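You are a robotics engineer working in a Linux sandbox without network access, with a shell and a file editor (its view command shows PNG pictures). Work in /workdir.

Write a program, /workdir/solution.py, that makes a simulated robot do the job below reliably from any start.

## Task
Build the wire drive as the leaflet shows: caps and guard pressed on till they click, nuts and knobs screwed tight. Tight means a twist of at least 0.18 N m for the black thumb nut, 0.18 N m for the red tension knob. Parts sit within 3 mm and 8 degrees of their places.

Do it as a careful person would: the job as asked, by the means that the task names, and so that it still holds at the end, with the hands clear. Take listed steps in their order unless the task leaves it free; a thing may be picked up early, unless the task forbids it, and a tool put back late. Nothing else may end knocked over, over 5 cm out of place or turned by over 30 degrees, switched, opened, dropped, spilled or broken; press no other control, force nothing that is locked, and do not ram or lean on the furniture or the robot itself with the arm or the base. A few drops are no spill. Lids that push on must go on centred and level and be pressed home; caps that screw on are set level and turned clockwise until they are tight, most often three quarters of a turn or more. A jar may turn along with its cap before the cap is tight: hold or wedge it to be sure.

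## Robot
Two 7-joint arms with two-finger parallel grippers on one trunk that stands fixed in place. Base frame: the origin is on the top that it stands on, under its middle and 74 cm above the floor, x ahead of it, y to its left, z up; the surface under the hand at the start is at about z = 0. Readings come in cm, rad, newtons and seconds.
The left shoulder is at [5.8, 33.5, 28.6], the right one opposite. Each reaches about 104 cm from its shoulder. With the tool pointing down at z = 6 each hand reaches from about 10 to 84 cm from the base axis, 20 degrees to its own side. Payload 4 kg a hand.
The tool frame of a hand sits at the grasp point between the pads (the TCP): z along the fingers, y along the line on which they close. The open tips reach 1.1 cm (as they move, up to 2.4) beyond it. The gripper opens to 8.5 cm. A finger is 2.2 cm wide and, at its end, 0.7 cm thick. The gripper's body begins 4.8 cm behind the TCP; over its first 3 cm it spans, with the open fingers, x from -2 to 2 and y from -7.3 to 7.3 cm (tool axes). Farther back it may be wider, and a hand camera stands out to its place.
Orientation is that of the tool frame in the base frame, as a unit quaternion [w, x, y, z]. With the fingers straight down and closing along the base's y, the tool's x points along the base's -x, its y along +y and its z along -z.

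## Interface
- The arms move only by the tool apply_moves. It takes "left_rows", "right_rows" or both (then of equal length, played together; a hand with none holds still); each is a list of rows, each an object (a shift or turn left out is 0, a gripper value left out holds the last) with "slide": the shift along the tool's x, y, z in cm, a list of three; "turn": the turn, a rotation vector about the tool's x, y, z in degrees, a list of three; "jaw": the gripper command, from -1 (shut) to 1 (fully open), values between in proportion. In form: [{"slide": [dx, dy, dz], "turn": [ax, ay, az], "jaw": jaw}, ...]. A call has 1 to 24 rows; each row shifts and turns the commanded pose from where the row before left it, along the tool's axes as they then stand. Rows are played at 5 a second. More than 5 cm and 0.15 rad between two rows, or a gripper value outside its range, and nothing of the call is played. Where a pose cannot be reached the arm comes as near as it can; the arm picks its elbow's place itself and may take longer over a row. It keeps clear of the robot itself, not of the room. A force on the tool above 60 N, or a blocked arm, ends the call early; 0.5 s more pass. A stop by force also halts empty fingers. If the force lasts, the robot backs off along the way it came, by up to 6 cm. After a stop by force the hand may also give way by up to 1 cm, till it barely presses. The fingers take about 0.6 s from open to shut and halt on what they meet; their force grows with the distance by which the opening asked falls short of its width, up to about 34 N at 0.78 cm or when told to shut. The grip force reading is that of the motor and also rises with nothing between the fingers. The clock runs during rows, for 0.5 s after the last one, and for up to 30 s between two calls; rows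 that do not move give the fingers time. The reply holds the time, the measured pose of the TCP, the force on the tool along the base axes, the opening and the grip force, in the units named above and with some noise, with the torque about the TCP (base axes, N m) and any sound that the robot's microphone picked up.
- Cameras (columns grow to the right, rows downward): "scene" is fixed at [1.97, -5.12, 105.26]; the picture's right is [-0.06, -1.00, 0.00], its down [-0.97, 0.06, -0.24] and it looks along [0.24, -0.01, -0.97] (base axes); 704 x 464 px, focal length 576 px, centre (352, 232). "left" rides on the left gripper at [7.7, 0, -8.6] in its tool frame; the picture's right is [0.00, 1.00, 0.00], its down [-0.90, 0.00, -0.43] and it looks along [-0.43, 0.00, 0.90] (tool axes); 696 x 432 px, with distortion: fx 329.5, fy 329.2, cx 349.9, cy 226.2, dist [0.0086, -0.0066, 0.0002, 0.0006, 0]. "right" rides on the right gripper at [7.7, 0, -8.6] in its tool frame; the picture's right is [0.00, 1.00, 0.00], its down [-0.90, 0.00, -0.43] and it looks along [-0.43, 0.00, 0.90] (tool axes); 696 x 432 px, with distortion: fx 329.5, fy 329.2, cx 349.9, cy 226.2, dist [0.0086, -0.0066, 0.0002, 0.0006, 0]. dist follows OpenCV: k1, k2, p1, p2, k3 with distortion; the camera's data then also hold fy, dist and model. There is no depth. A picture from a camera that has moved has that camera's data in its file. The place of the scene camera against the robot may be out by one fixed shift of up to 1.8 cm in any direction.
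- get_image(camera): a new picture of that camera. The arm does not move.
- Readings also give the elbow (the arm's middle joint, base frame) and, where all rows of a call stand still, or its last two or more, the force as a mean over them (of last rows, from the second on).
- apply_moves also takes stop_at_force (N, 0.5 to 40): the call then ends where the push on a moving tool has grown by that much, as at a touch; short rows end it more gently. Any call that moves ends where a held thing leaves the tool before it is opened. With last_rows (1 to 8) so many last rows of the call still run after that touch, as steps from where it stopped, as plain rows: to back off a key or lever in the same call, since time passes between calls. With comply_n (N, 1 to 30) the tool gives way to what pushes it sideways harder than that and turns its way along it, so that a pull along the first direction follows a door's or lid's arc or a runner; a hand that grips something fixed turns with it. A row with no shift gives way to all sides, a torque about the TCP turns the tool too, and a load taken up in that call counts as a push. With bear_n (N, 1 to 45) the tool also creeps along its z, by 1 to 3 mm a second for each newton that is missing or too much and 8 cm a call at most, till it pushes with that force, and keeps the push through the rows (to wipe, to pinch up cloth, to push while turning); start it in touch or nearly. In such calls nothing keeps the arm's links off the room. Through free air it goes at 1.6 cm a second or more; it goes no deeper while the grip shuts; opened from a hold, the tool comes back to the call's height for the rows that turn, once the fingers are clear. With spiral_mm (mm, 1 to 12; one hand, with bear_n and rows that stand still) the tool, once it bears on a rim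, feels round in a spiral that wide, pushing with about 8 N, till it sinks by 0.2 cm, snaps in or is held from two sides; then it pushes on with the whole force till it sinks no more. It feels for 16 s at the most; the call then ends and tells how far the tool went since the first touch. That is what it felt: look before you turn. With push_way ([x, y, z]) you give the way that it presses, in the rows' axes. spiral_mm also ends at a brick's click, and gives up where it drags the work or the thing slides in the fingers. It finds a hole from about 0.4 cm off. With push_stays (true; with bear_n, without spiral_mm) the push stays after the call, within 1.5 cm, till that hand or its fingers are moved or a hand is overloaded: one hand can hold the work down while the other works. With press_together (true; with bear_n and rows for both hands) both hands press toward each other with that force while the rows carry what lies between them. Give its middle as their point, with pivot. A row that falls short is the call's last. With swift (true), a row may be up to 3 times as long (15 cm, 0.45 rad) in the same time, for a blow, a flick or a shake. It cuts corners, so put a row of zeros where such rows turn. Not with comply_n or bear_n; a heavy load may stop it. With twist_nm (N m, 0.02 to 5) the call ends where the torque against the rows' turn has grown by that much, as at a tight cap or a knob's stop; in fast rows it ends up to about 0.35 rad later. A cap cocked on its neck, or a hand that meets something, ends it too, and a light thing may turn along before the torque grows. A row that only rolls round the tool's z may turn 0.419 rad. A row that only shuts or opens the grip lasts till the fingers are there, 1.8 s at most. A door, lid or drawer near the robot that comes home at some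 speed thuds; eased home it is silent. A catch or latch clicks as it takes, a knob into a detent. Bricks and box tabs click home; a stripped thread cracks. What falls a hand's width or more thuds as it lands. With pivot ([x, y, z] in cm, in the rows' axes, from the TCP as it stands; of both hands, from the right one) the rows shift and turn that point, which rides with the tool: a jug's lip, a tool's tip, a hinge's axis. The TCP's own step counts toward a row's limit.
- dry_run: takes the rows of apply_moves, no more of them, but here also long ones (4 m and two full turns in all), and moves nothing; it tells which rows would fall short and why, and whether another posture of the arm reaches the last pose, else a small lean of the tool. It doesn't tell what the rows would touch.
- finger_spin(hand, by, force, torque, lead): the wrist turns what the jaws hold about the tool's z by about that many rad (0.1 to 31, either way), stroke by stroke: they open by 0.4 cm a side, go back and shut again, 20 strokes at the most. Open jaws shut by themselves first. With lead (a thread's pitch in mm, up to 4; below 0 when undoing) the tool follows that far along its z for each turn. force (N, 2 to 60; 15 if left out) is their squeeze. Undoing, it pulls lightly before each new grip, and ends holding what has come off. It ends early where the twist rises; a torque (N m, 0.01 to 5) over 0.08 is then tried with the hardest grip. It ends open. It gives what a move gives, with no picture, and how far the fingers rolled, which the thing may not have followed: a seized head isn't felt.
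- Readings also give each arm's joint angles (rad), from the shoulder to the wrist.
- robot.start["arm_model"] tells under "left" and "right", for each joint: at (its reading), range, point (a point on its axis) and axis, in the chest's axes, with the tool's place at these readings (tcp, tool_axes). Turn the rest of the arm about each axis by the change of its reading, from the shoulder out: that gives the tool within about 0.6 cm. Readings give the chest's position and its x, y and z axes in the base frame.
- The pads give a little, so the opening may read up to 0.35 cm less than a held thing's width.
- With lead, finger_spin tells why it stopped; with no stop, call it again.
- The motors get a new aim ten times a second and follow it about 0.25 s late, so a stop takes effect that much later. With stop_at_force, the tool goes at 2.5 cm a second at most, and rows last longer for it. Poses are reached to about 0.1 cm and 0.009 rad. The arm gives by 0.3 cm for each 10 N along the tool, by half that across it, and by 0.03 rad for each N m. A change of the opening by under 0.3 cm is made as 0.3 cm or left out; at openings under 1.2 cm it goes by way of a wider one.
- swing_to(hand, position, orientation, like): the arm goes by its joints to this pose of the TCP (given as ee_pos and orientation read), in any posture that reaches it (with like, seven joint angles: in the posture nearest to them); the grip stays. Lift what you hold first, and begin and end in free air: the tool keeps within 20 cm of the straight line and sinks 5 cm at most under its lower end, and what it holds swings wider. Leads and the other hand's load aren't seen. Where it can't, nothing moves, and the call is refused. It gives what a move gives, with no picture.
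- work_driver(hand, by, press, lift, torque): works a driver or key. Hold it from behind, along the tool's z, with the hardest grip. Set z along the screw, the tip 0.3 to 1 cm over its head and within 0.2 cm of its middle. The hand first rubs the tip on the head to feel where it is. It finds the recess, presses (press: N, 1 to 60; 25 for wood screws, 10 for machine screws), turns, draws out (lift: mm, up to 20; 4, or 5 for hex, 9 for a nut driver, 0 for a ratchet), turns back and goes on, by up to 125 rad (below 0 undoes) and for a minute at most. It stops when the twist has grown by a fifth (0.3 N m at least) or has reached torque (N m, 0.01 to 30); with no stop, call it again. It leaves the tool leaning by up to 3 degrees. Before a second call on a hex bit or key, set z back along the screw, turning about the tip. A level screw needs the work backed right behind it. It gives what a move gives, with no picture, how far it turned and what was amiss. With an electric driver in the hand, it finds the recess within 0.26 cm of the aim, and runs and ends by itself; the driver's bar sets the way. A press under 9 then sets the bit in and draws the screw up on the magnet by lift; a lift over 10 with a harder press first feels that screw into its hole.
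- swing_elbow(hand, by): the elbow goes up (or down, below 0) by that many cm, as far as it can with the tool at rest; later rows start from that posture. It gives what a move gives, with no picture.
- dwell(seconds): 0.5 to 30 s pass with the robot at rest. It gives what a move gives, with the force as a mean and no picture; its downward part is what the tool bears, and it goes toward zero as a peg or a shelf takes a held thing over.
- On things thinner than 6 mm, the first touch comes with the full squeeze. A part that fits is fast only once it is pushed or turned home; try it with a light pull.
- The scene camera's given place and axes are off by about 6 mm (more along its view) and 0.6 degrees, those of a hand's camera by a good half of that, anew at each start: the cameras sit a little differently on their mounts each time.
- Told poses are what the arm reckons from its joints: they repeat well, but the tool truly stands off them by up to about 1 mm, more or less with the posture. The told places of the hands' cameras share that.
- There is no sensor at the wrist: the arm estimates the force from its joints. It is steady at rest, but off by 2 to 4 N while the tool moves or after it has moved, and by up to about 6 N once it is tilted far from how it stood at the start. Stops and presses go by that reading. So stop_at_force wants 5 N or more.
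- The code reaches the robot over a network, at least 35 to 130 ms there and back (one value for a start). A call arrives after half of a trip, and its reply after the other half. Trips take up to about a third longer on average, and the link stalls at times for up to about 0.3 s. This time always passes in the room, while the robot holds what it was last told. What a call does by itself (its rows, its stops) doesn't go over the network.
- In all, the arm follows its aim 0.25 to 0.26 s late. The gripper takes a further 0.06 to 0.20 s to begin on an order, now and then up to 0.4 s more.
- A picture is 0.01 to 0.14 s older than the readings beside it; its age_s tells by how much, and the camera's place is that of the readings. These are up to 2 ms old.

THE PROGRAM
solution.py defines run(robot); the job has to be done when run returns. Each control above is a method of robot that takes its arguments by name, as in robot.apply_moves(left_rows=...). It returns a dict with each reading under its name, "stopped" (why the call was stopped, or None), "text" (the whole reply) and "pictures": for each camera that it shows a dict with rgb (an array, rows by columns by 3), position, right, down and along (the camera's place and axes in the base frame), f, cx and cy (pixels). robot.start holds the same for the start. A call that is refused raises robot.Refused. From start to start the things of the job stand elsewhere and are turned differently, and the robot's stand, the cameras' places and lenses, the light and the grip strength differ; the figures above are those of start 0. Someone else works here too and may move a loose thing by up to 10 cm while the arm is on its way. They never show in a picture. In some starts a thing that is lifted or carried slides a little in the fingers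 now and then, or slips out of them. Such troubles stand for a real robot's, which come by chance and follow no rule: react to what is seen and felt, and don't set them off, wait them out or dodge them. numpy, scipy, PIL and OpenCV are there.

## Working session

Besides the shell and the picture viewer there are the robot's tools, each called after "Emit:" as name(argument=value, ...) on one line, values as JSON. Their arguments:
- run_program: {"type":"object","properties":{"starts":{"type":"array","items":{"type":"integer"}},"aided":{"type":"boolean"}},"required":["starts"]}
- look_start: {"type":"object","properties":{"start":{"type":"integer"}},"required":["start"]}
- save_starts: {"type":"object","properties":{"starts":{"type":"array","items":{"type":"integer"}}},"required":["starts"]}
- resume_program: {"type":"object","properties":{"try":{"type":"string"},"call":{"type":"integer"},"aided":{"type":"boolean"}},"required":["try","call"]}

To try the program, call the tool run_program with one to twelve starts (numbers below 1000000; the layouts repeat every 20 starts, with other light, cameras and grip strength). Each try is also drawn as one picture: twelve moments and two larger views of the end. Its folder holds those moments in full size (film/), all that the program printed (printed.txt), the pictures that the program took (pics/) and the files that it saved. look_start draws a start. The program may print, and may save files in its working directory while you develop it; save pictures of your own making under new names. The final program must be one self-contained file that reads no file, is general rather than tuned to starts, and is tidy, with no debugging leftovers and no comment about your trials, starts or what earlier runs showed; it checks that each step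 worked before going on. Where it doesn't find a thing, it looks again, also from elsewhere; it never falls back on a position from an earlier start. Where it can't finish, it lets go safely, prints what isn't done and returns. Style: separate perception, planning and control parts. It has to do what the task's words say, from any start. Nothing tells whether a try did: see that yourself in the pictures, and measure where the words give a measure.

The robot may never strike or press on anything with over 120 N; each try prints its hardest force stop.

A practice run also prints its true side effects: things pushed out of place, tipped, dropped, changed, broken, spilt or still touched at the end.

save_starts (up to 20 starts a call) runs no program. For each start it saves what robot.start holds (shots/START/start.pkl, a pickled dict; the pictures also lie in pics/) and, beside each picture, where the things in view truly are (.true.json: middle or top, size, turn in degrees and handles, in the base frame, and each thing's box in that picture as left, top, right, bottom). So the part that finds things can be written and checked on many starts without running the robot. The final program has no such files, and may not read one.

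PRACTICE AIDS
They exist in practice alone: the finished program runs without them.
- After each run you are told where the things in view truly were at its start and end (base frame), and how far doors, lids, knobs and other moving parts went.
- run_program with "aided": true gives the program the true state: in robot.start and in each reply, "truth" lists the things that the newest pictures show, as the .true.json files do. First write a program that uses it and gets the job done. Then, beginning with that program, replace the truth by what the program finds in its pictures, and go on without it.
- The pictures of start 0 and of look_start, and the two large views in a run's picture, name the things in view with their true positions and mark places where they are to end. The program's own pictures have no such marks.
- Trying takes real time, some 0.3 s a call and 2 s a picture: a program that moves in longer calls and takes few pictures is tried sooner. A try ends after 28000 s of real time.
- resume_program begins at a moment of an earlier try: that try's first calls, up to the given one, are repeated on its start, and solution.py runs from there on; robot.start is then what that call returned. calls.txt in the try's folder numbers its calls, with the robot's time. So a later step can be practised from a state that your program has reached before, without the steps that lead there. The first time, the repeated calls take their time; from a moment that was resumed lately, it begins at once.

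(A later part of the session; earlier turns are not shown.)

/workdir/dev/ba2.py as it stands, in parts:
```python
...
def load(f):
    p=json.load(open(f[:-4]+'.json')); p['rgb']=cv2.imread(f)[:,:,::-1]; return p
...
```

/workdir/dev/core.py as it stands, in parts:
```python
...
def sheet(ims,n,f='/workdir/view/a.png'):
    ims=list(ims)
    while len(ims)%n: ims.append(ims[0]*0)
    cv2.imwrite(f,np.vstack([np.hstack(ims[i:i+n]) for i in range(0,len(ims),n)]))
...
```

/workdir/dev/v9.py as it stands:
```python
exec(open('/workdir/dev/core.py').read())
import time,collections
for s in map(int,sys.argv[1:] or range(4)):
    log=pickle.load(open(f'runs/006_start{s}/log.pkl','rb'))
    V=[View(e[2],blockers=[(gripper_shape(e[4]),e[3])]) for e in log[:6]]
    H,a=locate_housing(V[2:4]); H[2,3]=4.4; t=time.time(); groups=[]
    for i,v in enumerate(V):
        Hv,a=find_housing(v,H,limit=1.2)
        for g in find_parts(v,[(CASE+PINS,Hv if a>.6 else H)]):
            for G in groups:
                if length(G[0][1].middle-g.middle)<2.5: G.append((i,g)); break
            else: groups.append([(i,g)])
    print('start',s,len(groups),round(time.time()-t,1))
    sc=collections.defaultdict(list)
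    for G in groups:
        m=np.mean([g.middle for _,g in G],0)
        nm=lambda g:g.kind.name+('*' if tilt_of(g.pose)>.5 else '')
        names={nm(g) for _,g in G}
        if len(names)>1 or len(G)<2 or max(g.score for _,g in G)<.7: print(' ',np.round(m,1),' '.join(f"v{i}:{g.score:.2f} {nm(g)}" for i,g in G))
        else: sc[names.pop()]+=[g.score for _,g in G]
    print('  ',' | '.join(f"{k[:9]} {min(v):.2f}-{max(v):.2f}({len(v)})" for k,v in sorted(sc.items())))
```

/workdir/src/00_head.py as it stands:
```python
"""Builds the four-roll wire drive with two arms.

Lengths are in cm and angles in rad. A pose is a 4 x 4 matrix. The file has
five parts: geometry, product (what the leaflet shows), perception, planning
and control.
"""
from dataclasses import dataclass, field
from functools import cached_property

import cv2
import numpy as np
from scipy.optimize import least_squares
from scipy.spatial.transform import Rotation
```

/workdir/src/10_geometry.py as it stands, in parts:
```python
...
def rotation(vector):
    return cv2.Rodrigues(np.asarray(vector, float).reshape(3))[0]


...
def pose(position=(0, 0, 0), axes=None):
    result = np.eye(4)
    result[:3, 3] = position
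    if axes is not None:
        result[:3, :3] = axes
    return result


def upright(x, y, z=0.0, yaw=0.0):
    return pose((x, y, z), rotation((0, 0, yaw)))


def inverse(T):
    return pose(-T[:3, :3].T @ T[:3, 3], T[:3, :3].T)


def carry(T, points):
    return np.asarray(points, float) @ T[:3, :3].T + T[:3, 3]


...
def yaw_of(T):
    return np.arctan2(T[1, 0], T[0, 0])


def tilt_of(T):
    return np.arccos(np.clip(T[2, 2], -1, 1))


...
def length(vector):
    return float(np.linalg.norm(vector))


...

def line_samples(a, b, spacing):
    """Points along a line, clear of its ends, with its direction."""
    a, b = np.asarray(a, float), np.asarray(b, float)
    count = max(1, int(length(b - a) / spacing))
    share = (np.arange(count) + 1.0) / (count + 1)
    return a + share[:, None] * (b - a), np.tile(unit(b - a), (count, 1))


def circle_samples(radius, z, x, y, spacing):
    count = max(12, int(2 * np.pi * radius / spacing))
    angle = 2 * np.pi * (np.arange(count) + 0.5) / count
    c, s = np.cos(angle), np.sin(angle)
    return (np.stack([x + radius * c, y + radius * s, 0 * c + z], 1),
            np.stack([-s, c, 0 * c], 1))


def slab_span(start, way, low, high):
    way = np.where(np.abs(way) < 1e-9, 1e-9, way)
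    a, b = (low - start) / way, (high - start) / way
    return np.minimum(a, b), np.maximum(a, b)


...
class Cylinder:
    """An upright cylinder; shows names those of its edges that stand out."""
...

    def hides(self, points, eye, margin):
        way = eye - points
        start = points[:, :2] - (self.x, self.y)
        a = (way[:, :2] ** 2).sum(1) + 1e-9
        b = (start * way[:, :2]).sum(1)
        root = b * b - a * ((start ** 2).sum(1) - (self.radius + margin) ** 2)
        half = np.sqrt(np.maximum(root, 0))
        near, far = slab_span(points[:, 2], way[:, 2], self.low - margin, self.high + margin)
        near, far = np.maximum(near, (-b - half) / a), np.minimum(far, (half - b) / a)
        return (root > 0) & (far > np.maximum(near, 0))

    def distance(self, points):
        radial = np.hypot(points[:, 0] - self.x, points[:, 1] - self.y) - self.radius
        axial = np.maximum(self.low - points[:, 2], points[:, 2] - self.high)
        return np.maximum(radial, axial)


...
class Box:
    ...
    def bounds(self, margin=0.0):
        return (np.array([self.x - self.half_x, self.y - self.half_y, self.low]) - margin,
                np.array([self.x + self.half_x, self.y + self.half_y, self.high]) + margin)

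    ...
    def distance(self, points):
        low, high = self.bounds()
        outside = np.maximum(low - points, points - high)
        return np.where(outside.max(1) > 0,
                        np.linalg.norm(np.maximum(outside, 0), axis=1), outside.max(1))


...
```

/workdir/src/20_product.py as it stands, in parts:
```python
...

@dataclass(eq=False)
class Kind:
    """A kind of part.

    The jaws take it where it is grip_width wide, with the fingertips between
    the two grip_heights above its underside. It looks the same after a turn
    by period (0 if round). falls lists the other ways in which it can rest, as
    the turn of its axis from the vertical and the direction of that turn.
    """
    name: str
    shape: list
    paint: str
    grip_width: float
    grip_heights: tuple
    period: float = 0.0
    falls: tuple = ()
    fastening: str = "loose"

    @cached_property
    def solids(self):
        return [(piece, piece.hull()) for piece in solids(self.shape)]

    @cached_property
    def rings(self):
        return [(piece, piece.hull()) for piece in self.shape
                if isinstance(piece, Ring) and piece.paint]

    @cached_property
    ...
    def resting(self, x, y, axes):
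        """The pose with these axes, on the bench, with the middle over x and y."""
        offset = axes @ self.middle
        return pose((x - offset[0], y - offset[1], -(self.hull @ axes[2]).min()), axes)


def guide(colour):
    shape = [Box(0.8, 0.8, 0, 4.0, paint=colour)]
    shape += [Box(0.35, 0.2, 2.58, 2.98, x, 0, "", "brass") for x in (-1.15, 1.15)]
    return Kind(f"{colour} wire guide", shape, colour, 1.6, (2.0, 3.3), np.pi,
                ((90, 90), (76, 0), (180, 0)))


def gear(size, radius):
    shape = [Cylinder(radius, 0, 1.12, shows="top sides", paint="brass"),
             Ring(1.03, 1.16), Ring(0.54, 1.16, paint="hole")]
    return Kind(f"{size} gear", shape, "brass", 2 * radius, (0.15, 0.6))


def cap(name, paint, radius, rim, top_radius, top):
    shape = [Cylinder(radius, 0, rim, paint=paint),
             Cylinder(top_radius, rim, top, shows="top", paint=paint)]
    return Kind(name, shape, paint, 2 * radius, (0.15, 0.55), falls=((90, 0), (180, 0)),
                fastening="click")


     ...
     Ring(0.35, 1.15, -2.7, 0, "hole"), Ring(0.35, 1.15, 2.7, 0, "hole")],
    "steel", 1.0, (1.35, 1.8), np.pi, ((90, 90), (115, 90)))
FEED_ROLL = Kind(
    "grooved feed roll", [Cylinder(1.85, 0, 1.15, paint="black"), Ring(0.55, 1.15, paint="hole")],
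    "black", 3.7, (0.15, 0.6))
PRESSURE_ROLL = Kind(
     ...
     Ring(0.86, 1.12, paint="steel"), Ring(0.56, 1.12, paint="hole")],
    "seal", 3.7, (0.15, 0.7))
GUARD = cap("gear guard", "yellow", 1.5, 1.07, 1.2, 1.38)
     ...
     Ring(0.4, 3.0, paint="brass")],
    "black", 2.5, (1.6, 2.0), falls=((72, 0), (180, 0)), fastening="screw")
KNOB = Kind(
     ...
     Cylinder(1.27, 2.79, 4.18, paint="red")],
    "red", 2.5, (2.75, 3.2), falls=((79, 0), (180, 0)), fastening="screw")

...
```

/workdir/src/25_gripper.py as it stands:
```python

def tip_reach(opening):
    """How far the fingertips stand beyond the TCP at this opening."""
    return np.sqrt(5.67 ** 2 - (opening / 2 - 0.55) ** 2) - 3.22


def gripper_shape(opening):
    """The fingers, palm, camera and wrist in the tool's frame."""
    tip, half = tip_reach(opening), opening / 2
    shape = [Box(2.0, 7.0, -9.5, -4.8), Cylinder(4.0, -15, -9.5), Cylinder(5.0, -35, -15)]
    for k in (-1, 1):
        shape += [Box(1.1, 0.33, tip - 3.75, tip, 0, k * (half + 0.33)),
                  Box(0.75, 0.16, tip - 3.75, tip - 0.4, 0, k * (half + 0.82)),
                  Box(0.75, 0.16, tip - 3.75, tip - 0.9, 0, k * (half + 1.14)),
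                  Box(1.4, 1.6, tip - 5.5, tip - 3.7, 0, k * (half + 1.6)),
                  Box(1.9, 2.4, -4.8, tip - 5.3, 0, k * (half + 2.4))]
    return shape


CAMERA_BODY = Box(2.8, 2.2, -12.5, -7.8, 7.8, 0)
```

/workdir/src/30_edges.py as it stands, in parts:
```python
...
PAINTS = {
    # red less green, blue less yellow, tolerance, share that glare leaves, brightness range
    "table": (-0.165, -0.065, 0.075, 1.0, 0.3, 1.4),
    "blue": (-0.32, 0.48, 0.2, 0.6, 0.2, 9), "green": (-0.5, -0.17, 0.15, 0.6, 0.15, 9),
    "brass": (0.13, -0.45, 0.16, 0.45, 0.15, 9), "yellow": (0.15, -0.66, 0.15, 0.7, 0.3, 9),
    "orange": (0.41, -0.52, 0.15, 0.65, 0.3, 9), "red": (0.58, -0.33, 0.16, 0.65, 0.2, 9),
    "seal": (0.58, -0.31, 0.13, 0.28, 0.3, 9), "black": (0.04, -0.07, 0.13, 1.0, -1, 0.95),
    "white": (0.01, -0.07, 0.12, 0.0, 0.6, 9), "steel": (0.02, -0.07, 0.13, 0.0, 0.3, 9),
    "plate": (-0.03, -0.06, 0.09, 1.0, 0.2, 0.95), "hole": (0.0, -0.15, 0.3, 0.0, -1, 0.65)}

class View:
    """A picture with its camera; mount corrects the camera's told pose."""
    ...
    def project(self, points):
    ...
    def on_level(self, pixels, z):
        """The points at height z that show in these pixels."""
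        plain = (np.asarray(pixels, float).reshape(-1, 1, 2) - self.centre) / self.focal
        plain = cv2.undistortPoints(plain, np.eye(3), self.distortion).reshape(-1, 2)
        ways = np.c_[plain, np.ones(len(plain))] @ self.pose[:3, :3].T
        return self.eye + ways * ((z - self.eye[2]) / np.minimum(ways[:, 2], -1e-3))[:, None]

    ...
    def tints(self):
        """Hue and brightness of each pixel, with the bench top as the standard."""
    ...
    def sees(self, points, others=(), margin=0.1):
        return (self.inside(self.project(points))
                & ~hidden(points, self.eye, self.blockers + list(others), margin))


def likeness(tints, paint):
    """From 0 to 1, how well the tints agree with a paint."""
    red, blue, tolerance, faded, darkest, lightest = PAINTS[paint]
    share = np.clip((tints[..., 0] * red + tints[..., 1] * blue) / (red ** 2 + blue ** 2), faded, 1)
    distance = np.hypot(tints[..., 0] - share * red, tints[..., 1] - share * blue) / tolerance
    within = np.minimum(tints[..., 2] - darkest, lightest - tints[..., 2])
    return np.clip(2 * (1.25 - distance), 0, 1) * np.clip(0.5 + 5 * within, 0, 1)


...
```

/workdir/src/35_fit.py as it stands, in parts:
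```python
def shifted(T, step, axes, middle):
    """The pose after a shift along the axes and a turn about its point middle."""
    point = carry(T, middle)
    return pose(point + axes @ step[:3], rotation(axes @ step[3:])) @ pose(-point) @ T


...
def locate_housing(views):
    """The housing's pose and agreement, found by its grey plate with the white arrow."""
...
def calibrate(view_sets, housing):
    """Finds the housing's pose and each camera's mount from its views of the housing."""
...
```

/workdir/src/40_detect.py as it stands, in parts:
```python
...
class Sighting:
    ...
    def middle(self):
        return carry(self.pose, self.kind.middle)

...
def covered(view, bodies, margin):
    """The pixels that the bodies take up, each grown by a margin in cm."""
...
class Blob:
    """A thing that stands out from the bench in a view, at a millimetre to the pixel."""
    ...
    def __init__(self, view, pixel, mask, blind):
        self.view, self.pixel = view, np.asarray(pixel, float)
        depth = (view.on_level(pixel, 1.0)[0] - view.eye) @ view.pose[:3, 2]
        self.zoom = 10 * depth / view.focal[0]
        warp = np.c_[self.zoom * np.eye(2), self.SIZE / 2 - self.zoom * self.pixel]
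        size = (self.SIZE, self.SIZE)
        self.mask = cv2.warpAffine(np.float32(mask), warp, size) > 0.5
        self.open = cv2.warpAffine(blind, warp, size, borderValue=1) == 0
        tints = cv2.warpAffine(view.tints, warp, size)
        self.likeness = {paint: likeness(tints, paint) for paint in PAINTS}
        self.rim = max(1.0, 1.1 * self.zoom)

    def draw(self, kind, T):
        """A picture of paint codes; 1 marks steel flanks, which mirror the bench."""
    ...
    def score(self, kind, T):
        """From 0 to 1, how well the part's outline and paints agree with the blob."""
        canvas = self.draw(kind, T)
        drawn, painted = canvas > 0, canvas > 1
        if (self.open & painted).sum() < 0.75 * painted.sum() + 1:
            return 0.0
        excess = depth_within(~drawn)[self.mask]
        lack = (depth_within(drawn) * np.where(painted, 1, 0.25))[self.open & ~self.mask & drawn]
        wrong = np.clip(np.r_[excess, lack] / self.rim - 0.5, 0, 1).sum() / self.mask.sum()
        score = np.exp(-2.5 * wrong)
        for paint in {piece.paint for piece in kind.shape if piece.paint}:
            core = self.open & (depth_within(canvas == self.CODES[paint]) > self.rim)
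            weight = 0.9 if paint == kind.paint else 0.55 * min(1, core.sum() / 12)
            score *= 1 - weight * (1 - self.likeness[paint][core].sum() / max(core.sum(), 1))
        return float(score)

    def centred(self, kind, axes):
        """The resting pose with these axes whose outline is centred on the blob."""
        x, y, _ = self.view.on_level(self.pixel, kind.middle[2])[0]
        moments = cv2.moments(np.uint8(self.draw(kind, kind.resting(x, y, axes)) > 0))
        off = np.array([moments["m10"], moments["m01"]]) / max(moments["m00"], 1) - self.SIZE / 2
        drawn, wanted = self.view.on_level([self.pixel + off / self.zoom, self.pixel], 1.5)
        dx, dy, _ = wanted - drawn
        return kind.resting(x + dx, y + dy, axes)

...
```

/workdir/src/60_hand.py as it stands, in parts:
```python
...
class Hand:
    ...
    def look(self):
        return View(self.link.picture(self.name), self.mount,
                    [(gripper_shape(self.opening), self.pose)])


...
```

View /workdir/view/a.png

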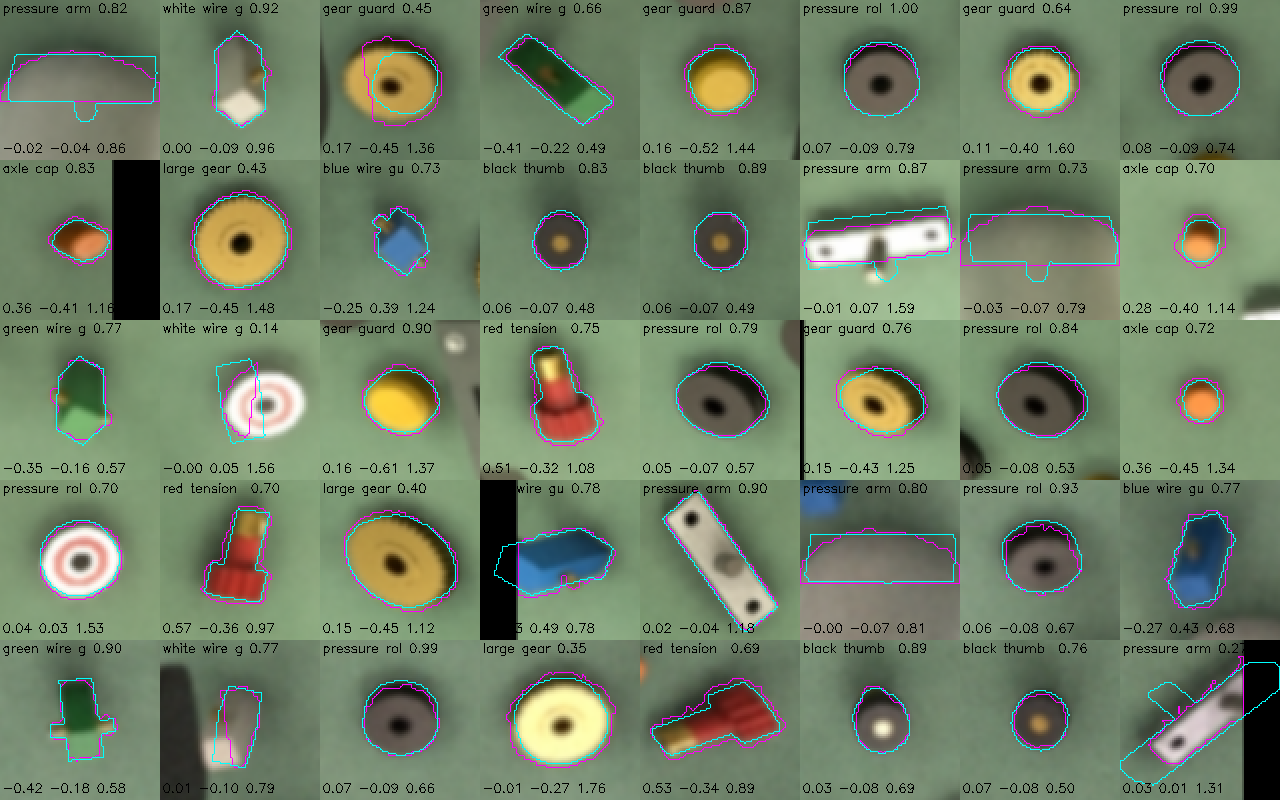

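```bash
cd /workdir && python3 - <<'E'
s=open('src/30_edges.py').read()
a=s.index('    red, blue, tolerance, faded'); b=s.index('    distance = np.hypot(tints')
s=s[:a]+'''    red, blue, tolerance, faded, darkest, lightest = PAINTS[paint]
    faded = faded + max(0.75 - faded, 0) * np.clip((1.45 - tints[..., 2]) / 0.7, 0, 1)
    share = np.clip((tints[..., 0] * red + tints[..., 1] * blue) / (red ** 2 + blue ** 2), faded, 1)
'''+s[b:]
s=s.replace('"hole": (0.0, -0.15, 0.3, 0.0, -1, 0.65)','"hole": (0.0, -0.1, 2.0, 1.0, -1, 0.7)').replace('"steel": (0.02, -0.07, 0.13, 0.0, 0.3, 9)','"steel": (0.02, -0.04, 0.14, 1.0, 0.3, 9)').replace('"white": (0.01, -0.07, 0.12, 0.0, 0.6, 9)','"white": (0.01, -0.05, 0.13, 1.0, 0.6, 9)')
open('src/30_edges.py','w').write(s)
s=open('src/40_detect.py').read()
s=s.replace("core.sum() / 12)","core.sum() / 8)")
open('src/40_detect.py','w').write(s)
open('src/25_gripper.py','a').write('''

def robot_feet(start):
    """The columns on which the arms stand and the pole between them, as bodies."""
    chest = np.array(start["chest position"])
    columns = [chest + model["point"][0] for model in
               (start["arm_model"]["left"], start["arm_model"]["right"])]
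    pole = [Cylinder(4.6, 0, 5), Cylinder(2.2, 0, 110)]
    return ([([Cylinder(4.7, 0, 34)], upright(x, y)) for x, y, _ in columns]
            + [(pole, upright(*chest[:2]))])
''')
s=open('dev/v9.py').read()
s=s.replace("[(CASE+PINS,Hv if a>.6 else H)]","[(CASE+PINS,Hv if a>.6 else H)]+robot_feet(pickle.load(open(f'shots/{s}/start.pkl','rb')))")
open('dev/v9.py','w').write(s)
E
python3 dev/v9.py; python3 - <<'E'
import pickle,numpy as np
for s in range(20):
    st=pickle.load(open(f'/workdir/shots/{s}/start.pkl','rb')); c=np.array(st['chest position'])
    print(s,c,np.round(c+st['arm_model']['left']['point'][0],1),np.round(c+st['arm_model']['right']['point'][0],1),np.round(st['chest axes'][0],3),np.round(st['pictures']['scene']['position'],1))
E
```

```text
start 0 20 3.2
  [26.7 30.7  2. ] v0:0.78 green wire guide v2:0.76 green wire guide*
  [ 22.6 -37.4   1. ] v1:0.75 gear guard v3:0.64 gear guard* v5:0.77 gear guard
  [50.4 11.7  2. ] v2:0.64 blue wire guide* v3:0.68 blue wire guide v4:0.73 blue wire guide*
  [58.  14.8  2. ] v2:0.88 white wire guide
  [ 43.2 -32.3   1.1] v3:0.63 red tension knob* v5:0.58 red tension knob*
  [57.8 11.6  0.9] v4:0.43 pressure arm*
   axle cap 0.67-0.77(5) | black thu 0.55-0.83(8) | grooved f 0.78-0.91(8) | large gea 0.80-0.90(6) | pressure  0.80-0.91(5) | pressure  0.61-0.89(5) | red tensi 0.63-0.73(3) | small gea 0.82-0.88(3)
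start 1 19 3.1
  [  8.2 -16.8   1.2] v0:0.64 pressure arm v1:0.67 pressure arm* v3:0.76 pressure arm*
  [ 25.8 -21.5   2. ] v1:0.76 green wire guide v2:0.64 green wire guide v3:0.76 green wire guide* v5:0.73 green wire guide*
  [ 44.9 -42.1   1.1] v3:0.70 red tension knob* v5:0.67 red tension knob*
   axle cap 0.64-0.83(7) | black thu 0.68-0.89(4) | blue wire 0.68-0.77(3) | gear guar 0.85-0.90(5) | grooved f 0.75-0.91(8) | large gea 0.83-0.91(6) | pressure  0.92-0.98(2) | pressure  0.63-0.90(5) | red tensi 0.69-0.75(3) | small gea 0.76-0.82(4) | white wir 0.91-0.94(2)
start 2 19 3.5
  [20.5  6.8  1.1] v0:0.54 gear guard v4:0.41 gear guard*
  [38.6 44.8  2. ] v0:0.66 green wire guide v2:0.75 green wire guide* v4:0.68 green wire guide*
  [ 20.2 -14.4   1.2] v1:0.94 pressure arm v2:0.35 white wire guide* v3:0.77 pressure arm* v5:0.45 pressure arm*
  [41.6 38.8  2. ] v2:0.74 blue wire guide* v4:0.74 blue wire guide
   axle cap 0.70-0.81(8) | black thu 0.57-0.89(5) | gear guar 0.83-0.84(2) | grooved f 0.78-0.93(5) | large gea 0.66-0.75(3) | pressure  0.90-0.96(2) | pressure  0.56-0.82(5) | red tensi 0.69-0.74(6) | small gea 0.76-0.77(2) | white wir 0.90-0.90(2)
start 3 19 3.5
  [25.7 16.5  2. ] v0:0.68 green wire guide v2:0.80 green wire guide v3:0.48 green wire guide v4:0.82 green wire guide*
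  [25.5 36.7  1.8] v0:0.89 white wire guide v2:0.55 white wire guide* v4:0.89 white wire guide
  [ 31.7 -24.4   1.1] v1:0.68 red tension knob* v2:0.69 red tension knob* v3:0.69 red tension knob* v5:0.68 red tension knob*
  [ 35.  -39.9   1.1] v1:0.62 red tension knob* v3:0.64 red tension knob* v5:0.58 red tension knob*
  [ 44.8 -22.5   1.3] v3:0.77 pressure arm* v5:0.93 pressure arm
   axle cap 0.66-0.71(5) | black thu 0.57-0.89(6) | blue wire 0.58-0.75(3) | gear guar 0.81-0.86(2) | grooved f 0.43-0.89(7) | large gea 0.56-0.89(8) | pressure  0.88-0.92(2) | pressure  0.60-0.87(6) | small gea 0.70-0.90(2)
0 [-1.000e-02  0.000e+00  2.857e+01] [ 6.  33.  15.7] [  6.  -33.   15.7] [1. 0. 0.] [  2.   -5.1 105.3]
1 [-1.000e-02 -1.000e-02  2.859e+01] [ 6.  33.  15.8] [  6.  -33.   15.8] [1. 0. 0.] [-10.8   7.4 108. ]
2 [-0.  -0.  28.6] [ 6.  33.  15.8] [  6.  -33.   15.8] [1. 0. 0.] [-10.3  -4.5 105. ]
3 [-0.    0.   28.57] [ 6.  33.  15.7] [  6.  -33.   15.7] [1. 0. 0.] [  4.1  21.  108.4]
4 [1.000e-02 0.000e+00 2.856e+01] [ 6.  33.  15.7] [  6.  -33.   15.7] [1. 0. 0.] [ 11.7 -80.9  65.6]
5 [ 1.000e-02 -2.000e-02  2.858e+01] [ 6.  33.  15.7] [  6.  -33.   15.7] [1. 0. 0.] [-14.1  40.2  79.3]
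6 [-1.000e-02  1.000e-02  2.857e+01] [ 6.  33.  15.7] [  6.  -33.   15.7] [1. 0. 0.] [-23.1  40.8  91. ]
7 [-1.000e-02  1.000e-02  2.858e+01] [ 6.  33.  15.7] [  6.  -33.   15.7] [1. 0. 0.] [  4.9 -87.8  68.5]
8 [-2.000e-02 -1.000e-02  2.857e+01] [ 6.  33.  15.7] [  6.  -33.   15.7] [1. 0. 0.] [-12.7  -3.7 110.1]
9 [ 0.    0.   28.58] [ 6.  33.  15.7] [  6.  -33.   15.7] [1. 0. 0.] [-13.9  -9.8 107.8]
10 [ 1.000e-02 -1.000e-02  2.859e+01] [ 6.  33.  15.8] [  6.  -33.   15.8] [1. 0. 0.] [-12.6  -2.4 107.7]
11 [-0.    0.   28.58] [ 6.  33.  15.7] [  6.  -33.   15.7] [1. 0. 0.] [-10.3   6.9 104.2]
12 [ 1.00e-02 -1.00e-02  2.86e+01] [ 6.  33.  15.8] [  6.  -33.   15.8] [1. 0. 0.] [-23.1 -34.   88.7]
13 [-2.000e-02  0.000e+00  2.858e+01] [ 6.  33.  15.7] [  6.  -33.   15.7] [1. 0. 0.] [-26.2  36.7  78.2]
14 [-1.000e-02 -0.000e+00  2.856e+01] [ 6.  33.  15.7] [  6.  -33.   15.7] [1. 0. 0.] [-4.1  2.7 99.2]
15 [-1.000e-02 -0.000e+00  2.858e+01] [ 6.  33.  15.7] [  6.  -33.   15.7] [1. 0. 0.] [  2.3   6.4 113.5]
16 [ 1.000e-02 -1.000e-02  2.856e+01] [ 6.  33.  15.7] [  6.  -33.   15.7] [1. 0. 0.] [-11.9  -0.2 106.3]
17 [-1.000e-02 -1.000e-02  2.857e+01] [ 6.  33.  15.7] [  6.  -33.   15.7] [1. 0. 0.] [-11.8  41.7  75.2]
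18 [-1.00e-02 -0.00e+00  2.86e+01] [ 6.  33.  15.8] [  6.  -33.   15.8] [1. 0. 0.] [ -36.3 -115.5   83.4]
19 [ 0.    0.   28.57] [ 6.  33.  15.7] [  6.  -33.   15.7] [1. 0. 0.] [-27.4 -64.5  56.2]
```

```bash
cd /workdir && python3 - <<'E'
s=open('src/40_detect.py').read()
a=s.index('    def centred(self')
s=s[:a]+'''    def spot(self, kind, axes):
        """Where a part rests with these axes if its outline is centred on the blob."""
        x, y, _ = self.view.on_level(self.pixel, kind.middle[2])[0]
        moments = cv2.moments(np.uint8(self.draw(kind, kind.resting(x, y, axes)) > 0))
        off = np.array([moments["m10"], moments["m01"]]) / max(moments["m00"], 1) - self.SIZE / 2
        drawn, wanted = self.view.on_level([self.pixel + off / self.zoom, self.pixel], 1.5)
        return np.array([x, y]) + (wanted - drawn)[:2]


def depth_within(mask):
    return cv2.distanceTransform(np.uint8(mask), cv2.DIST_L2, 3)


def find_blobs(view, bodies):
    """The small things that a view shows on the bench, apart from the known bodies."""
    blind = covered(view, view.blockers, 0.45) | covered(view, bodies, 0.3)
    bare = likeness(view.tints, "table") > 0.5
    contrast = np.linalg.norm(view.tints[..., :2] - np.float32(PAINTS["table"][:2]), axis=2)
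    fringe = contrast < 0.35 * cv2.dilate(contrast, np.ones((3, 3)))
    mask = np.uint8(~bare & ~fringe & (blind == 0))
    blobs = []
    for outline in cv2.findContours(mask, cv2.RETR_LIST, cv2.CHAIN_APPROX_NONE)[0]:
        if cv2.contourArea(outline, oriented=True) > -20:
            continue
        moments = cv2.moments(outline)
        pixel = np.array([moments["m10"], moments["m01"]]) / moments["m00"]
        point = view.on_level(pixel, 1.0)[0]
        area = moments["m00"] * ((point - view.eye) @ view.pose[:3, 2] / view.focal[0]) ** 2
        if not 1.2 < area < 30 or length(point - view.eye) > 75:
            continue
        filled = cv2.drawContours(np.zeros_like(mask), [outline], 0, 1, cv2.FILLED)
        around = cv2.dilate(filled, np.ones((9, 9))) > cv2.dilate(filled, np.ones((3, 3)))
        if bare[around].mean() > 0.6:
            blobs.append(Blob(view, pixel, filled, blind))
    return blobs


def match(blobs, kind, tilt, side):
    """The likeliest sighting of a kind that rests with this tilt toward this side."""
    def score(T):
        return float(np.mean([blob.score(kind, T) for blob in blobs]))

    lean = rotation((0, np.radians(tilt), 0)) @ rotation((0, 0, np.radians(side)))
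    period = 2 * np.pi if tilt % 180 else kind.period
    rests = [rotation((0, 0, yaw)) @ lean for yaw in np.arange(0, period + 0.01, 0.26)]
    poses = [kind.resting(*np.median([blob.spot(kind, axes) for blob in blobs], 0), axes)
             for axes in rests]
    best = max((Sighting(kind, T, score(T)) for T in poses), key=lambda found: found.score)
    ways = np.diag([1, 1, 0, 0, 0, 0.6])[[0, 1, 5] if period else [0, 1]]
    for size in (0.4, 0.2, 0.1, 0.05) if best.score > 0.15 else ():
        for way in np.r_[ways, -ways]:
            T = shifted(best.pose, size * way, np.eye(3), kind.middle)
            if (better := score(T)) > best.score:
                best = Sighting(kind, T, better)
    return best


def identify(blobs, kinds):
    """The likeliest sighting of the thing that the blobs show; it stands unless it clearly lies."""
    blobs = sorted(blobs, key=lambda blob: (not blob.whole, blob.zoom))
    blobs = blobs[:min(3, max(1, sum(blob.whole for blob in blobs)))]
    kinds = [kind for kind in kinds
             if max(blob.likeness[kind.paint][blob.mask].mean() for blob in blobs) > 0.12]
    sightings = [match(blobs, kind, 0, 0) for kind in kinds]
    if all(found.score < 0.8 for found in sightings):
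        for kind in kinds:
            for tilt, side in kind.falls:
                sightings.append(match(blobs, kind, tilt, side))
                sightings[-1].score *= 0.85
    return max(sightings, key=lambda found: found.score, default=None)


def find_parts(views, bodies, kinds=KINDS, around=None, within=99.0):
    """The loose parts that the views show, the surest first."""
    groups = []
    for blob in (blob for view in views for blob in find_blobs(view, bodies)):
        if around is None or length(blob.point[:2] - around[:2]) < within:
            group = next((group for group in groups
                          if length(group[0].point - blob.point) < 2.6), None)
            if group:
                group.append(blob)
            else:
                groups.append([blob])
    sightings = [identify(group, kinds) for group in groups]
    return sorted((found for found in sightings if found and found.score > 0.35),
                  key=lambda found: -found.score)


class BenchMap:
    """Which square centimetres of the bench the views show bare, and which show paper."""
    CORNER = np.array([-5.0, -70.0])

    def __init__(self, views):
        x, y = np.meshgrid(np.arange(95.0), np.arange(140.0))
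        self.points = np.stack([x + self.CORNER[0], y + self.CORNER[1], 0 * x], -1)
        self.bare = np.zeros(x.shape, bool)
        self.paper = np.zeros(x.shape, bool)
        for view in views:
            seen = view.sees(self.points.reshape(-1, 3), margin=0.5).reshape(x.shape)
            tints = cv2.remap(view.tints, np.float32(view.project(self.points)), None,
                              cv2.INTER_LINEAR)
            self.bare |= seen & (likeness(tints, "table") > 0.5)
            self.paper |= seen & (likeness(tints, "white") > 0.5) & (tints[..., 2] > 1.1)

    def leaflet(self):
        """The leaflet as a body that leans back from its front edge, or None."""
        paper = np.uint8(self.paper & ~self.bare & (self.points[..., 0] > 25))
        paper = cv2.morphologyEx(paper, cv2.MORPH_CLOSE, np.ones((3, 3)))
        _, labels, stats, _ = cv2.connectedComponentsWithStats(paper)
        if len(stats) < 2 or stats[1:, cv2.CC_STAT_AREA].max() < 100:
            return None
        cells = self.points[labels == 1 + stats[1:, cv2.CC_STAT_AREA].argmax()]

        def front_row(yaw):
            local = cells @ rotation((0, 0, yaw))
            return local[local[:, 0] < local[:, 0].min() + 2.5]

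        yaw = max(np.radians(np.arange(-40, 41)), key=lambda yaw: len(front_row(yaw)))
        low, high = front_row(yaw).min(0), front_row(yaw).max(0)
        edge = upright(0, 0, 0, yaw) @ pose((low[0] - 0.5, (low[1] + high[1]) / 2, 0),
                                            rotation((0, -np.radians(55), 0)))
        return [Box(19, (high[1] - low[1]) / 2 + 0.7, -25, 0, 19, 0)], edge
'''
s=s.replace('''        depth = (view.on_level(pixel, 1.0)[0] - view.eye) @ view.pose[:3, 2]
        self.zoom = 10 * depth / view.focal[0]
''','''        self.point = view.on_level(pixel, 1.3)[0]
        self.zoom = 10 * (self.point - view.eye) @ view.pose[:3, 2] / view.focal[0]
''').replace('''        self.rim = max(1.0, 1.1 * self.zoom)
''','''        self.rim = max(1.0, 1.1 * self.zoom)
        self.whole = bool(self.open[depth_within(~self.mask) < 2 * self.rim].all())
''')
open('src/40_detect.py','w').write(s)
E
cat > dev/v9.py <<'E'
exec(open('/workdir/dev/core.py').read())
import time,collections
ims=[]
for s in map(int,sys.argv[1:] or range(4)):
    log=pickle.load(open(f'runs/006_start{s}/log.pkl','rb'))
    V=[View(e[2],blockers=[(gripper_shape(e[4]),e[3])]) for e in log[:6]]
    H,a=locate_housing(V[2:4]); H[2,3]=4.4; t=time.time()
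    r=calibrate([V[0::2],V[1::2]],H)
    if r: H=r[0]
    print('cal',r and r[1])
    F=find_parts(V,[(CASE+PINS,H)]+robot_feet(pickle.load(open(f'shots/{s}/start.pkl','rb'))))
    print('start',s,len(F),round(time.time()-t,1),' | '.join(f"{g.kind.name}{'*' if tilt_of(g.pose)>.5 else ''} {g.score:.2f}" for g in F))
    m=BenchMap(V); L=m.leaflet(); print(L[0][0].half_y,L[1][:3,3],np.degrees(yaw_of(L[1])))
    ims.append(cv2.resize(np.uint8(np.stack([m.paper&~m.bare,m.bare,m.paper],2)*255),None,fx=3,fy=3,interpolation=0))
sheet(ims,4)
E
python3 dev/v9.py
```

```text
cal [[ 0.035  0.003  0.012 -0.009 -0.002 -0.001]
 [-0.268 -0.406  0.29   0.005 -0.003  0.004]]
start 0 19 3.3 pressure arm 0.90 | white wire guide 0.87 | large gear 0.87 | grooved feed roll 0.86 | pressure arm 0.85 | large gear 0.84 | small gear 0.81 | grooved feed roll 0.81 | pressure roll 0.81 | gear guard 0.79 | axle cap 0.75 | axle cap 0.75 | green wire guide 0.74 | pressure roll 0.73 | black thumb nut 0.67 | red tension knob* 0.65 | blue wire guide 0.64 | black thumb nut 0.62 | red tension knob* 0.58
23.7 [55.5 -8.   0. ] 0.0
cal None
start 1 19 4.0 white wire guide 0.88 | gear guard 0.87 | large gear 0.82 | pressure arm 0.79 | pressure arm 0.75 | black thumb nut 0.68 | axle cap 0.67 | pressure roll 0.67 | black thumb nut 0.66 | green wire guide 0.65 | blue wire guide* 0.65 | pressure roll 0.60 | grooved feed roll 0.59 | axle cap 0.59 | red tension knob* 0.57 | red tension knob* 0.57 | grooved feed roll 0.57 | large gear 0.57 | small gear 0.55
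21.2 [53.5 -4.5  0. ] 0.0
cal None
start 2 19 3.8 grooved feed roll 0.86 | pressure arm 0.86 | white wire guide 0.82 | grooved feed roll 0.82 | gear guard 0.80 | small gear 0.76 | pressure arm 0.75 | pressure roll 0.74 | axle cap 0.72 | axle cap 0.70 | black thumb nut 0.67 | red tension knob* 0.67 | black thumb nut 0.64 | pressure roll 0.64 | red tension knob* 0.63 | green wire guide 0.62 | blue wire guide 0.62 | large gear 0.60 | gear guard 0.53
21.289575977814646 [54.283  5.62   0.   ] -4.0
cal [[-0.16   0.094  0.138 -0.001 -0.001 -0.005]
 [ 0.063 -0.081 -0.295 -0.003 -0.001 -0.004]]
start 3 19 3.5 pressure arm 0.89 | white wire guide 0.88 | pressure arm 0.84 | grooved feed roll 0.80 | grooved feed roll 0.80 | gear guard 0.80 | large gear 0.79 | pressure roll 0.78 | pressure roll 0.77 | black thumb nut 0.76 | black thumb nut 0.71 | small gear 0.70 | large gear 0.69 | green wire guide 0.69 | axle cap 0.68 | axle cap 0.67 | red tension knob* 0.63 | red tension knob* 0.57 | blue wire guide* 0.54
21.722106864103512 [ 54.642 -18.082   0.   ] 2.0
```

View /workdir/view/a.png

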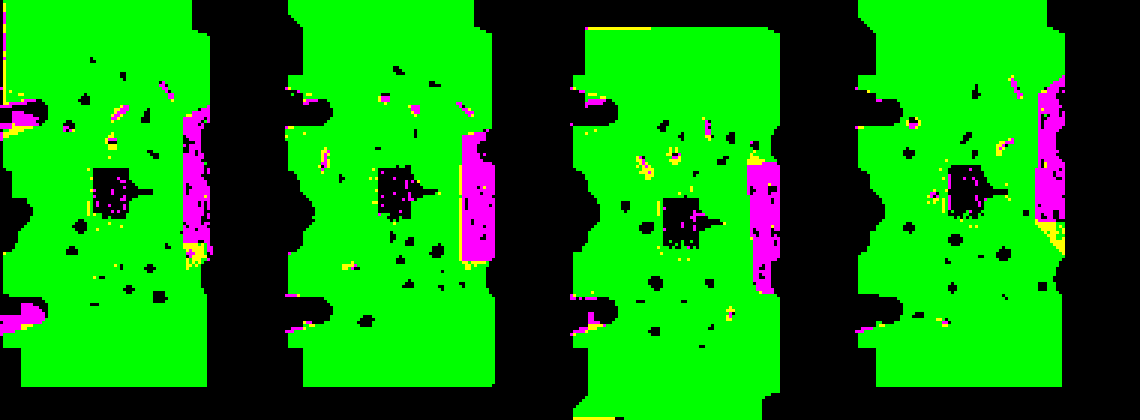

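```bash
cd /workdir && python3 - <<'E'
s=open('src/10_geometry.py').read()
s=s.replace('''    def hides(self, points, eye, margin):
        way = eye - points
''','''    def surface(self, spacing):
        rings = [(self.radius, z) for z in evenly(self.low, self.high, spacing)]
        rings += [(radius, z) for radius in evenly(0, self.radius, spacing)[:-1]
                  for z in (self.low, self.high)]
        return np.concatenate([circle_samples(*ring, self.x, self.y, spacing)[0] for ring in rings])

    def hides(self, points, eye, margin):
        way = eye - points
''')
s=s.replace('''    def hides(self, points, eye, margin):
        near, far = slab_span(points, eye''','''    def surface(self, spacing):
        low, high = self.bounds()
        grid = np.stack(np.meshgrid(*map(evenly, low, high, [spacing] * 3)), -1).reshape(-1, 3)
        return grid[self.distance(grid) > -1e-6]

    def hides(self, points, eye, margin):
        near, far = slab_span(points, eye''')
s=s.replace('''def line_samples(''','''def evenly(low, high, spacing):
    return np.linspace(low, high, int(np.ceil((high - low) / spacing)) + 1)


def line_samples(''')
s=s.replace('''        return np.maximum(radial, axial)
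''','''        return np.where((radial > 0) & (axial > 0), np.hypot(radial, axial), np.maximum(radial, axial))
''')
open('src/10_geometry.py','w').write(s)

s=open('src/20_product.py').read()
a=s.index('@dataclass(eq=False)\nclass Kind'); b=s.index('    @cached_property\n    def solids')
s=s[:a]+'''@dataclass
class Hold:
    """A stretch of a part's axis where the jaws take it; across is the way flat faces look."""
    width: float
    low: float
    high: float
    across: tuple = ()


@dataclass(eq=False)
class Kind:
    """A kind of part.

    It looks the same after a turn by period (0 if round). falls lists the
    other ways in which it can rest, as the angle of its axis from the vertical
    and the side toward which it leans, in degrees.
    """
    name: str
    shape: list
    paint: str
    holds: list
    period: float = 0.0
    falls: tuple = ()
    fastening: str = "loose"

'''+s[b:]
s=s.replace('''shape, colour, 1.6, (2.0, 3.3), np.pi,
                ((90, 90), (76, 0), (180, 0)))''','''shape, colour,
                [Hold(1.6, 1.5, 4.0, (0, 1, 0)), Hold(1.6, 3.05, 4.0, (1, 0, 0))],
                np.pi, ((90, 90), (76, 0), (180, 0)))''')
s=s.replace('"brass", 2 * radius, (0.15, 0.6))','"brass", [Hold(2 * radius, 0, 1.15)])')
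s=s.replace('paint, 2 * radius, (0.15, 0.55), falls','paint, [Hold(2 * radius, 0, rim)], falls')
s=s.replace('"steel", 1.0, (1.35, 1.8), np.pi','"steel", [Hold(1.0, 1.3, 3.0)], np.pi')
s=s.replace('"black", 3.7, (0.15, 0.6))','"black", [Hold(3.7, 0, 1.15)])').replace('"seal", 3.7, (0.15, 0.7))','"seal", [Hold(3.7, 0, 1.15)])')
s=s.replace('"black", 2.5, (1.6, 2.0), falls','"black", [Hold(2.5, 1.58, 3.0)], falls').replace('"red", 2.5, (2.75, 3.2), falls','"red", [Hold(2.5, 2.79, 4.18)], falls')
open('src/20_product.py','w').write(s)
E
python3 - <<'E'
# triangulate the pole's bracket
exec(open('/workdir/dev/core.py').read())
log=pickle.load(open(f'runs/006_start1/log.pkl','rb'))
ims=[cv2.resize(log[0][2]['rgb'][250:432,470:660,::-1],None,fx=3,fy=3,interpolation=2),cv2.resize(log[1][2]['rgb'][250:432,30:220,::-1],None,fx=3,fy=3,interpolation=2)]
p=cv2.imread('shots/18/pics/000_scene.png'); print(p.shape)
sheet(ims,2)
sheet([cv2.imread(f'shots/{s}/pics/000_scene.png') for s in (18,19,13,7)],2,'view/b.png')
E
```

```text
(464, 704, 3)
```

View /workdir/view/a.png

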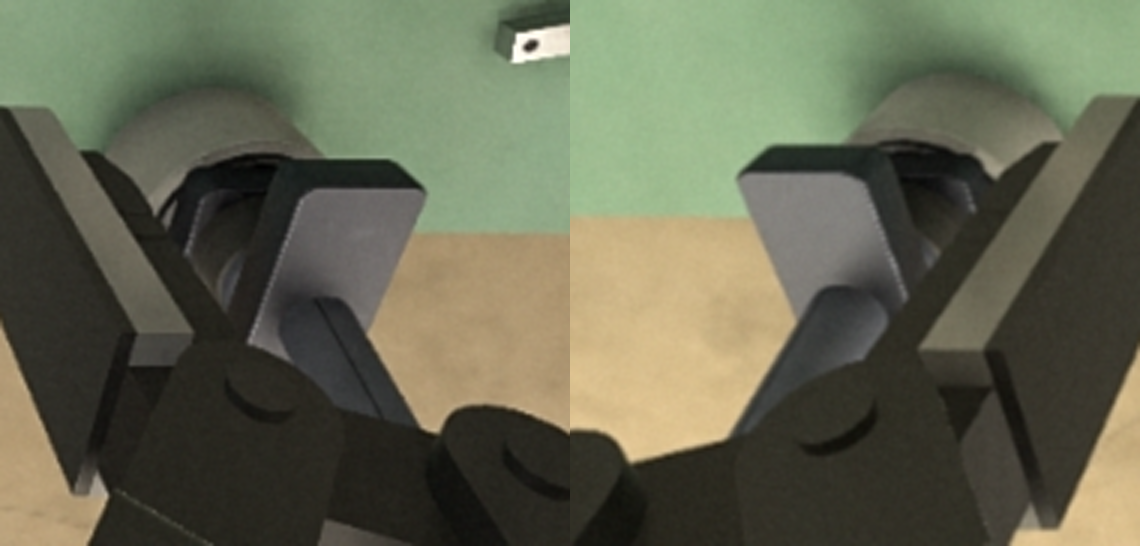

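View /workdir/view/b.png

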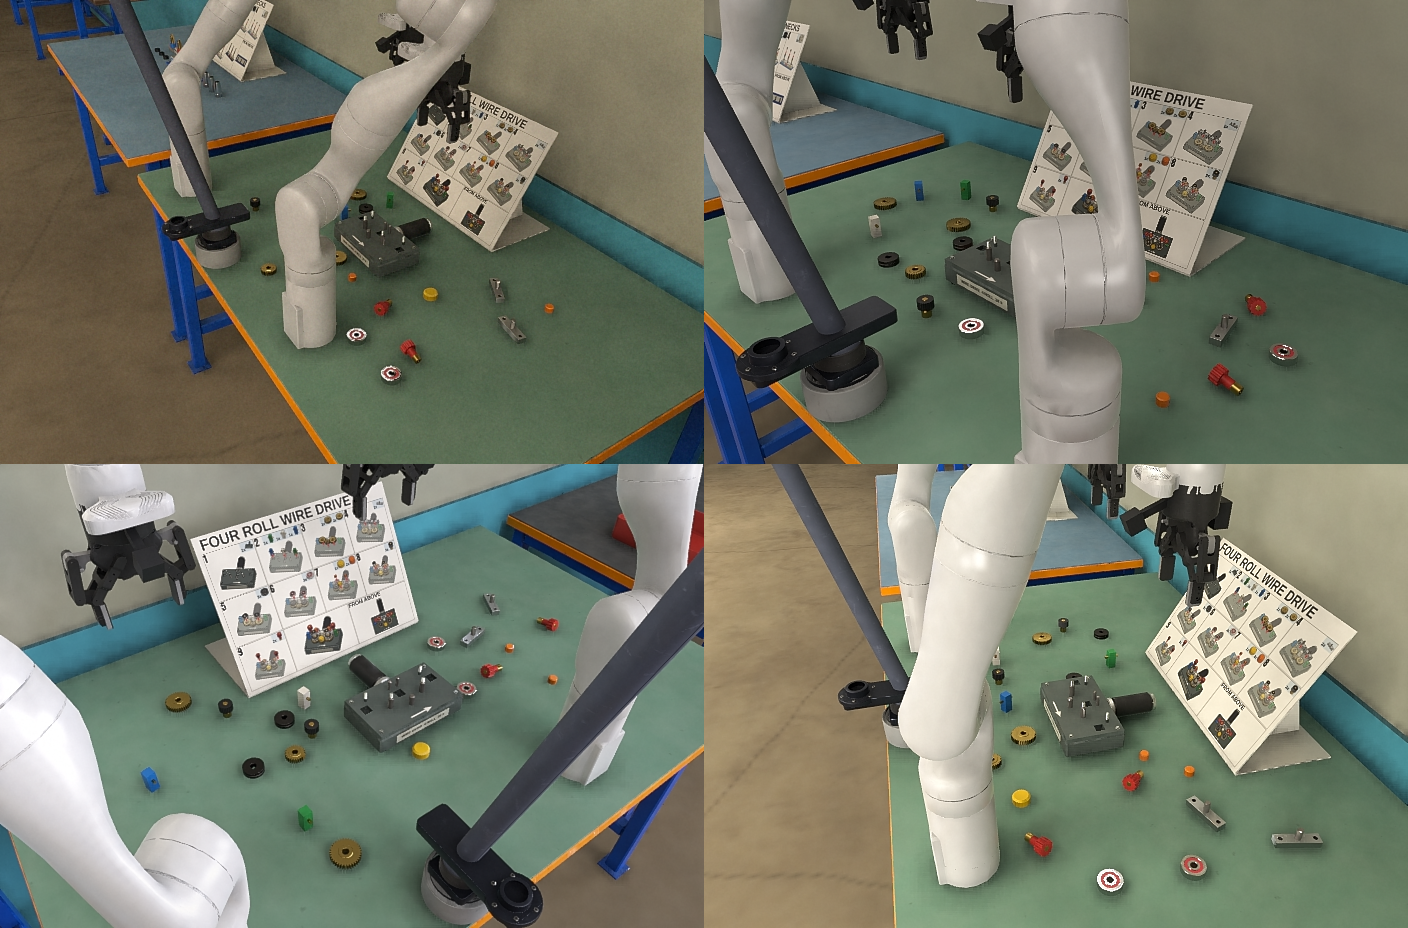

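```bash
cd /workdir && python3 - <<'E'
exec(open('/workdir/dev/core.py').read())
log=pickle.load(open(f'runs/006_start1/log.pkl','rb'))
L,R=View(log[0][2]),View(log[1][2])
for a,b in (((611.7,313.3),(128.3,309.3)),((571.7,313.3),(86.7,309.3)),((600,303),(122,299))):
    best=min(((length(L.on_level(a,z)-R.on_level(b,z)),z) for z in np.arange(0,30,.1)))
    print(best,L.on_level(a,best[1]))
E
```

```text
(0.6456827288224705, np.float64(10.3)) [[ 6.297 -2.55  10.3  ]]
(0.6699536573285182, np.float64(10.4)) [[ 6.369  2.477 10.4  ]]
(0.6525931927800537, np.float64(9.4)) [[ 7.169 -1.432  9.4  ]]
```

```bash
cd /workdir && python3 - <<'E'
s=open('src/25_gripper.py').read()
s=s.replace("pole = [Cylinder(4.6, 0, 5), Cylinder(2.2, 0, 110)]","pole = [Cylinder(4.7, 0, 8), Box(9, 2.7, 8, 10.5, -1.8), Cylinder(2.0, 10, 110)]")
open('src/25_gripper.py','w').write(s)
s=open('src/00_head.py').read()
s=s.replace("from functools import cached_property","from functools import cached_property, lru_cache")
open('src/00_head.py','w').write(s)
E
cat > src/45_bench.py <<'E'

class Bench:
    """What is known to be on the bench."""

    def __init__(self, start):
        self.fixtures = robot_feet(start)
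        self.housing = None
        self.fitted = []
        self.loose = []

    def seat_pose(self, seat, z=None):
        return self.housing @ upright(seat.x, seat.y, seat.z if z is None else z)

    def fitted_bodies(self):
        return [(seat.kind.shape, self.seat_pose(seat)) for seat in self.fitted]

    def fixed_bodies(self):
        return self.fixtures + [(PINS + CASE, self.housing)] + self.fitted_bodies()

    def bodies(self, without=None):
        return self.fixed_bodies() + [part.body for part in self.loose if part is not without]
E
cat > src/55_grips.py <<'E'

LEAST_GAP = 0.12        # between a finger and anything that it is not to touch
TRANSIT_HEIGHT = 17.0   # of the TCP between places


@lru_cache(maxsize=None)
def gripper_probes(opening):
    """Points on the gripper, each with the room that it wants beyond the least gap."""
    points, room = [], []
    for piece in gripper_shape(opening) + [CAMERA_BODY]:
        behind = tip_reach(opening) - piece.high
        spacing, extra = (0.22, 0.0) if behind < 1 else (0.6, 0.2) if behind < 6 else (1.6, 0.7)
        points.append(piece.surface(spacing))
        room.append(np.full(len(points[-1]), extra))
    return np.concatenate(points), np.concatenate(room)


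def gap(tool, opening, bodies):
    """How far the gripper keeps from the bodies and the bench top."""
    points, room = gripper_probes(round(opening, 1))
    points = carry(tool, points)
    least = (points[:, 2] - room - 0.1).min()
    for shape, T in bodies:
        local = carry(inverse(T), points)
        for piece in solids(shape):
            near = np.abs(local[:, 2] - (piece.low + piece.high) / 2) < (piece.high - piece.low) / 2 + 1.5
            if near.any():
                least = min(least, (piece.distance(local[near]) - room[near]).min())
    return float(least)


@dataclass
class Grip:
    """A way to take a part from where it rests and to let go of it elsewhere."""
    arm: Arm
    width: float
    pick: np.ndarray
    pick_opening: float
    place: np.ndarray
    place_opening: float
    target: np.ndarray
    drop: float = 0.0


def pick_opening(tool, width, bodies):
    """The widest useful opening with which the fingers fit around a part, or None."""
    for spare, needed in ((1.6, 0.5), (1.0, 0.3), (0.6, LEAST_GAP)):
        if min(gap(tool, opening, bodies) for opening in (width + spare, width)) >= needed or False:
            return width + spare
    return None
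E
echo
```

```text
(no output)
```

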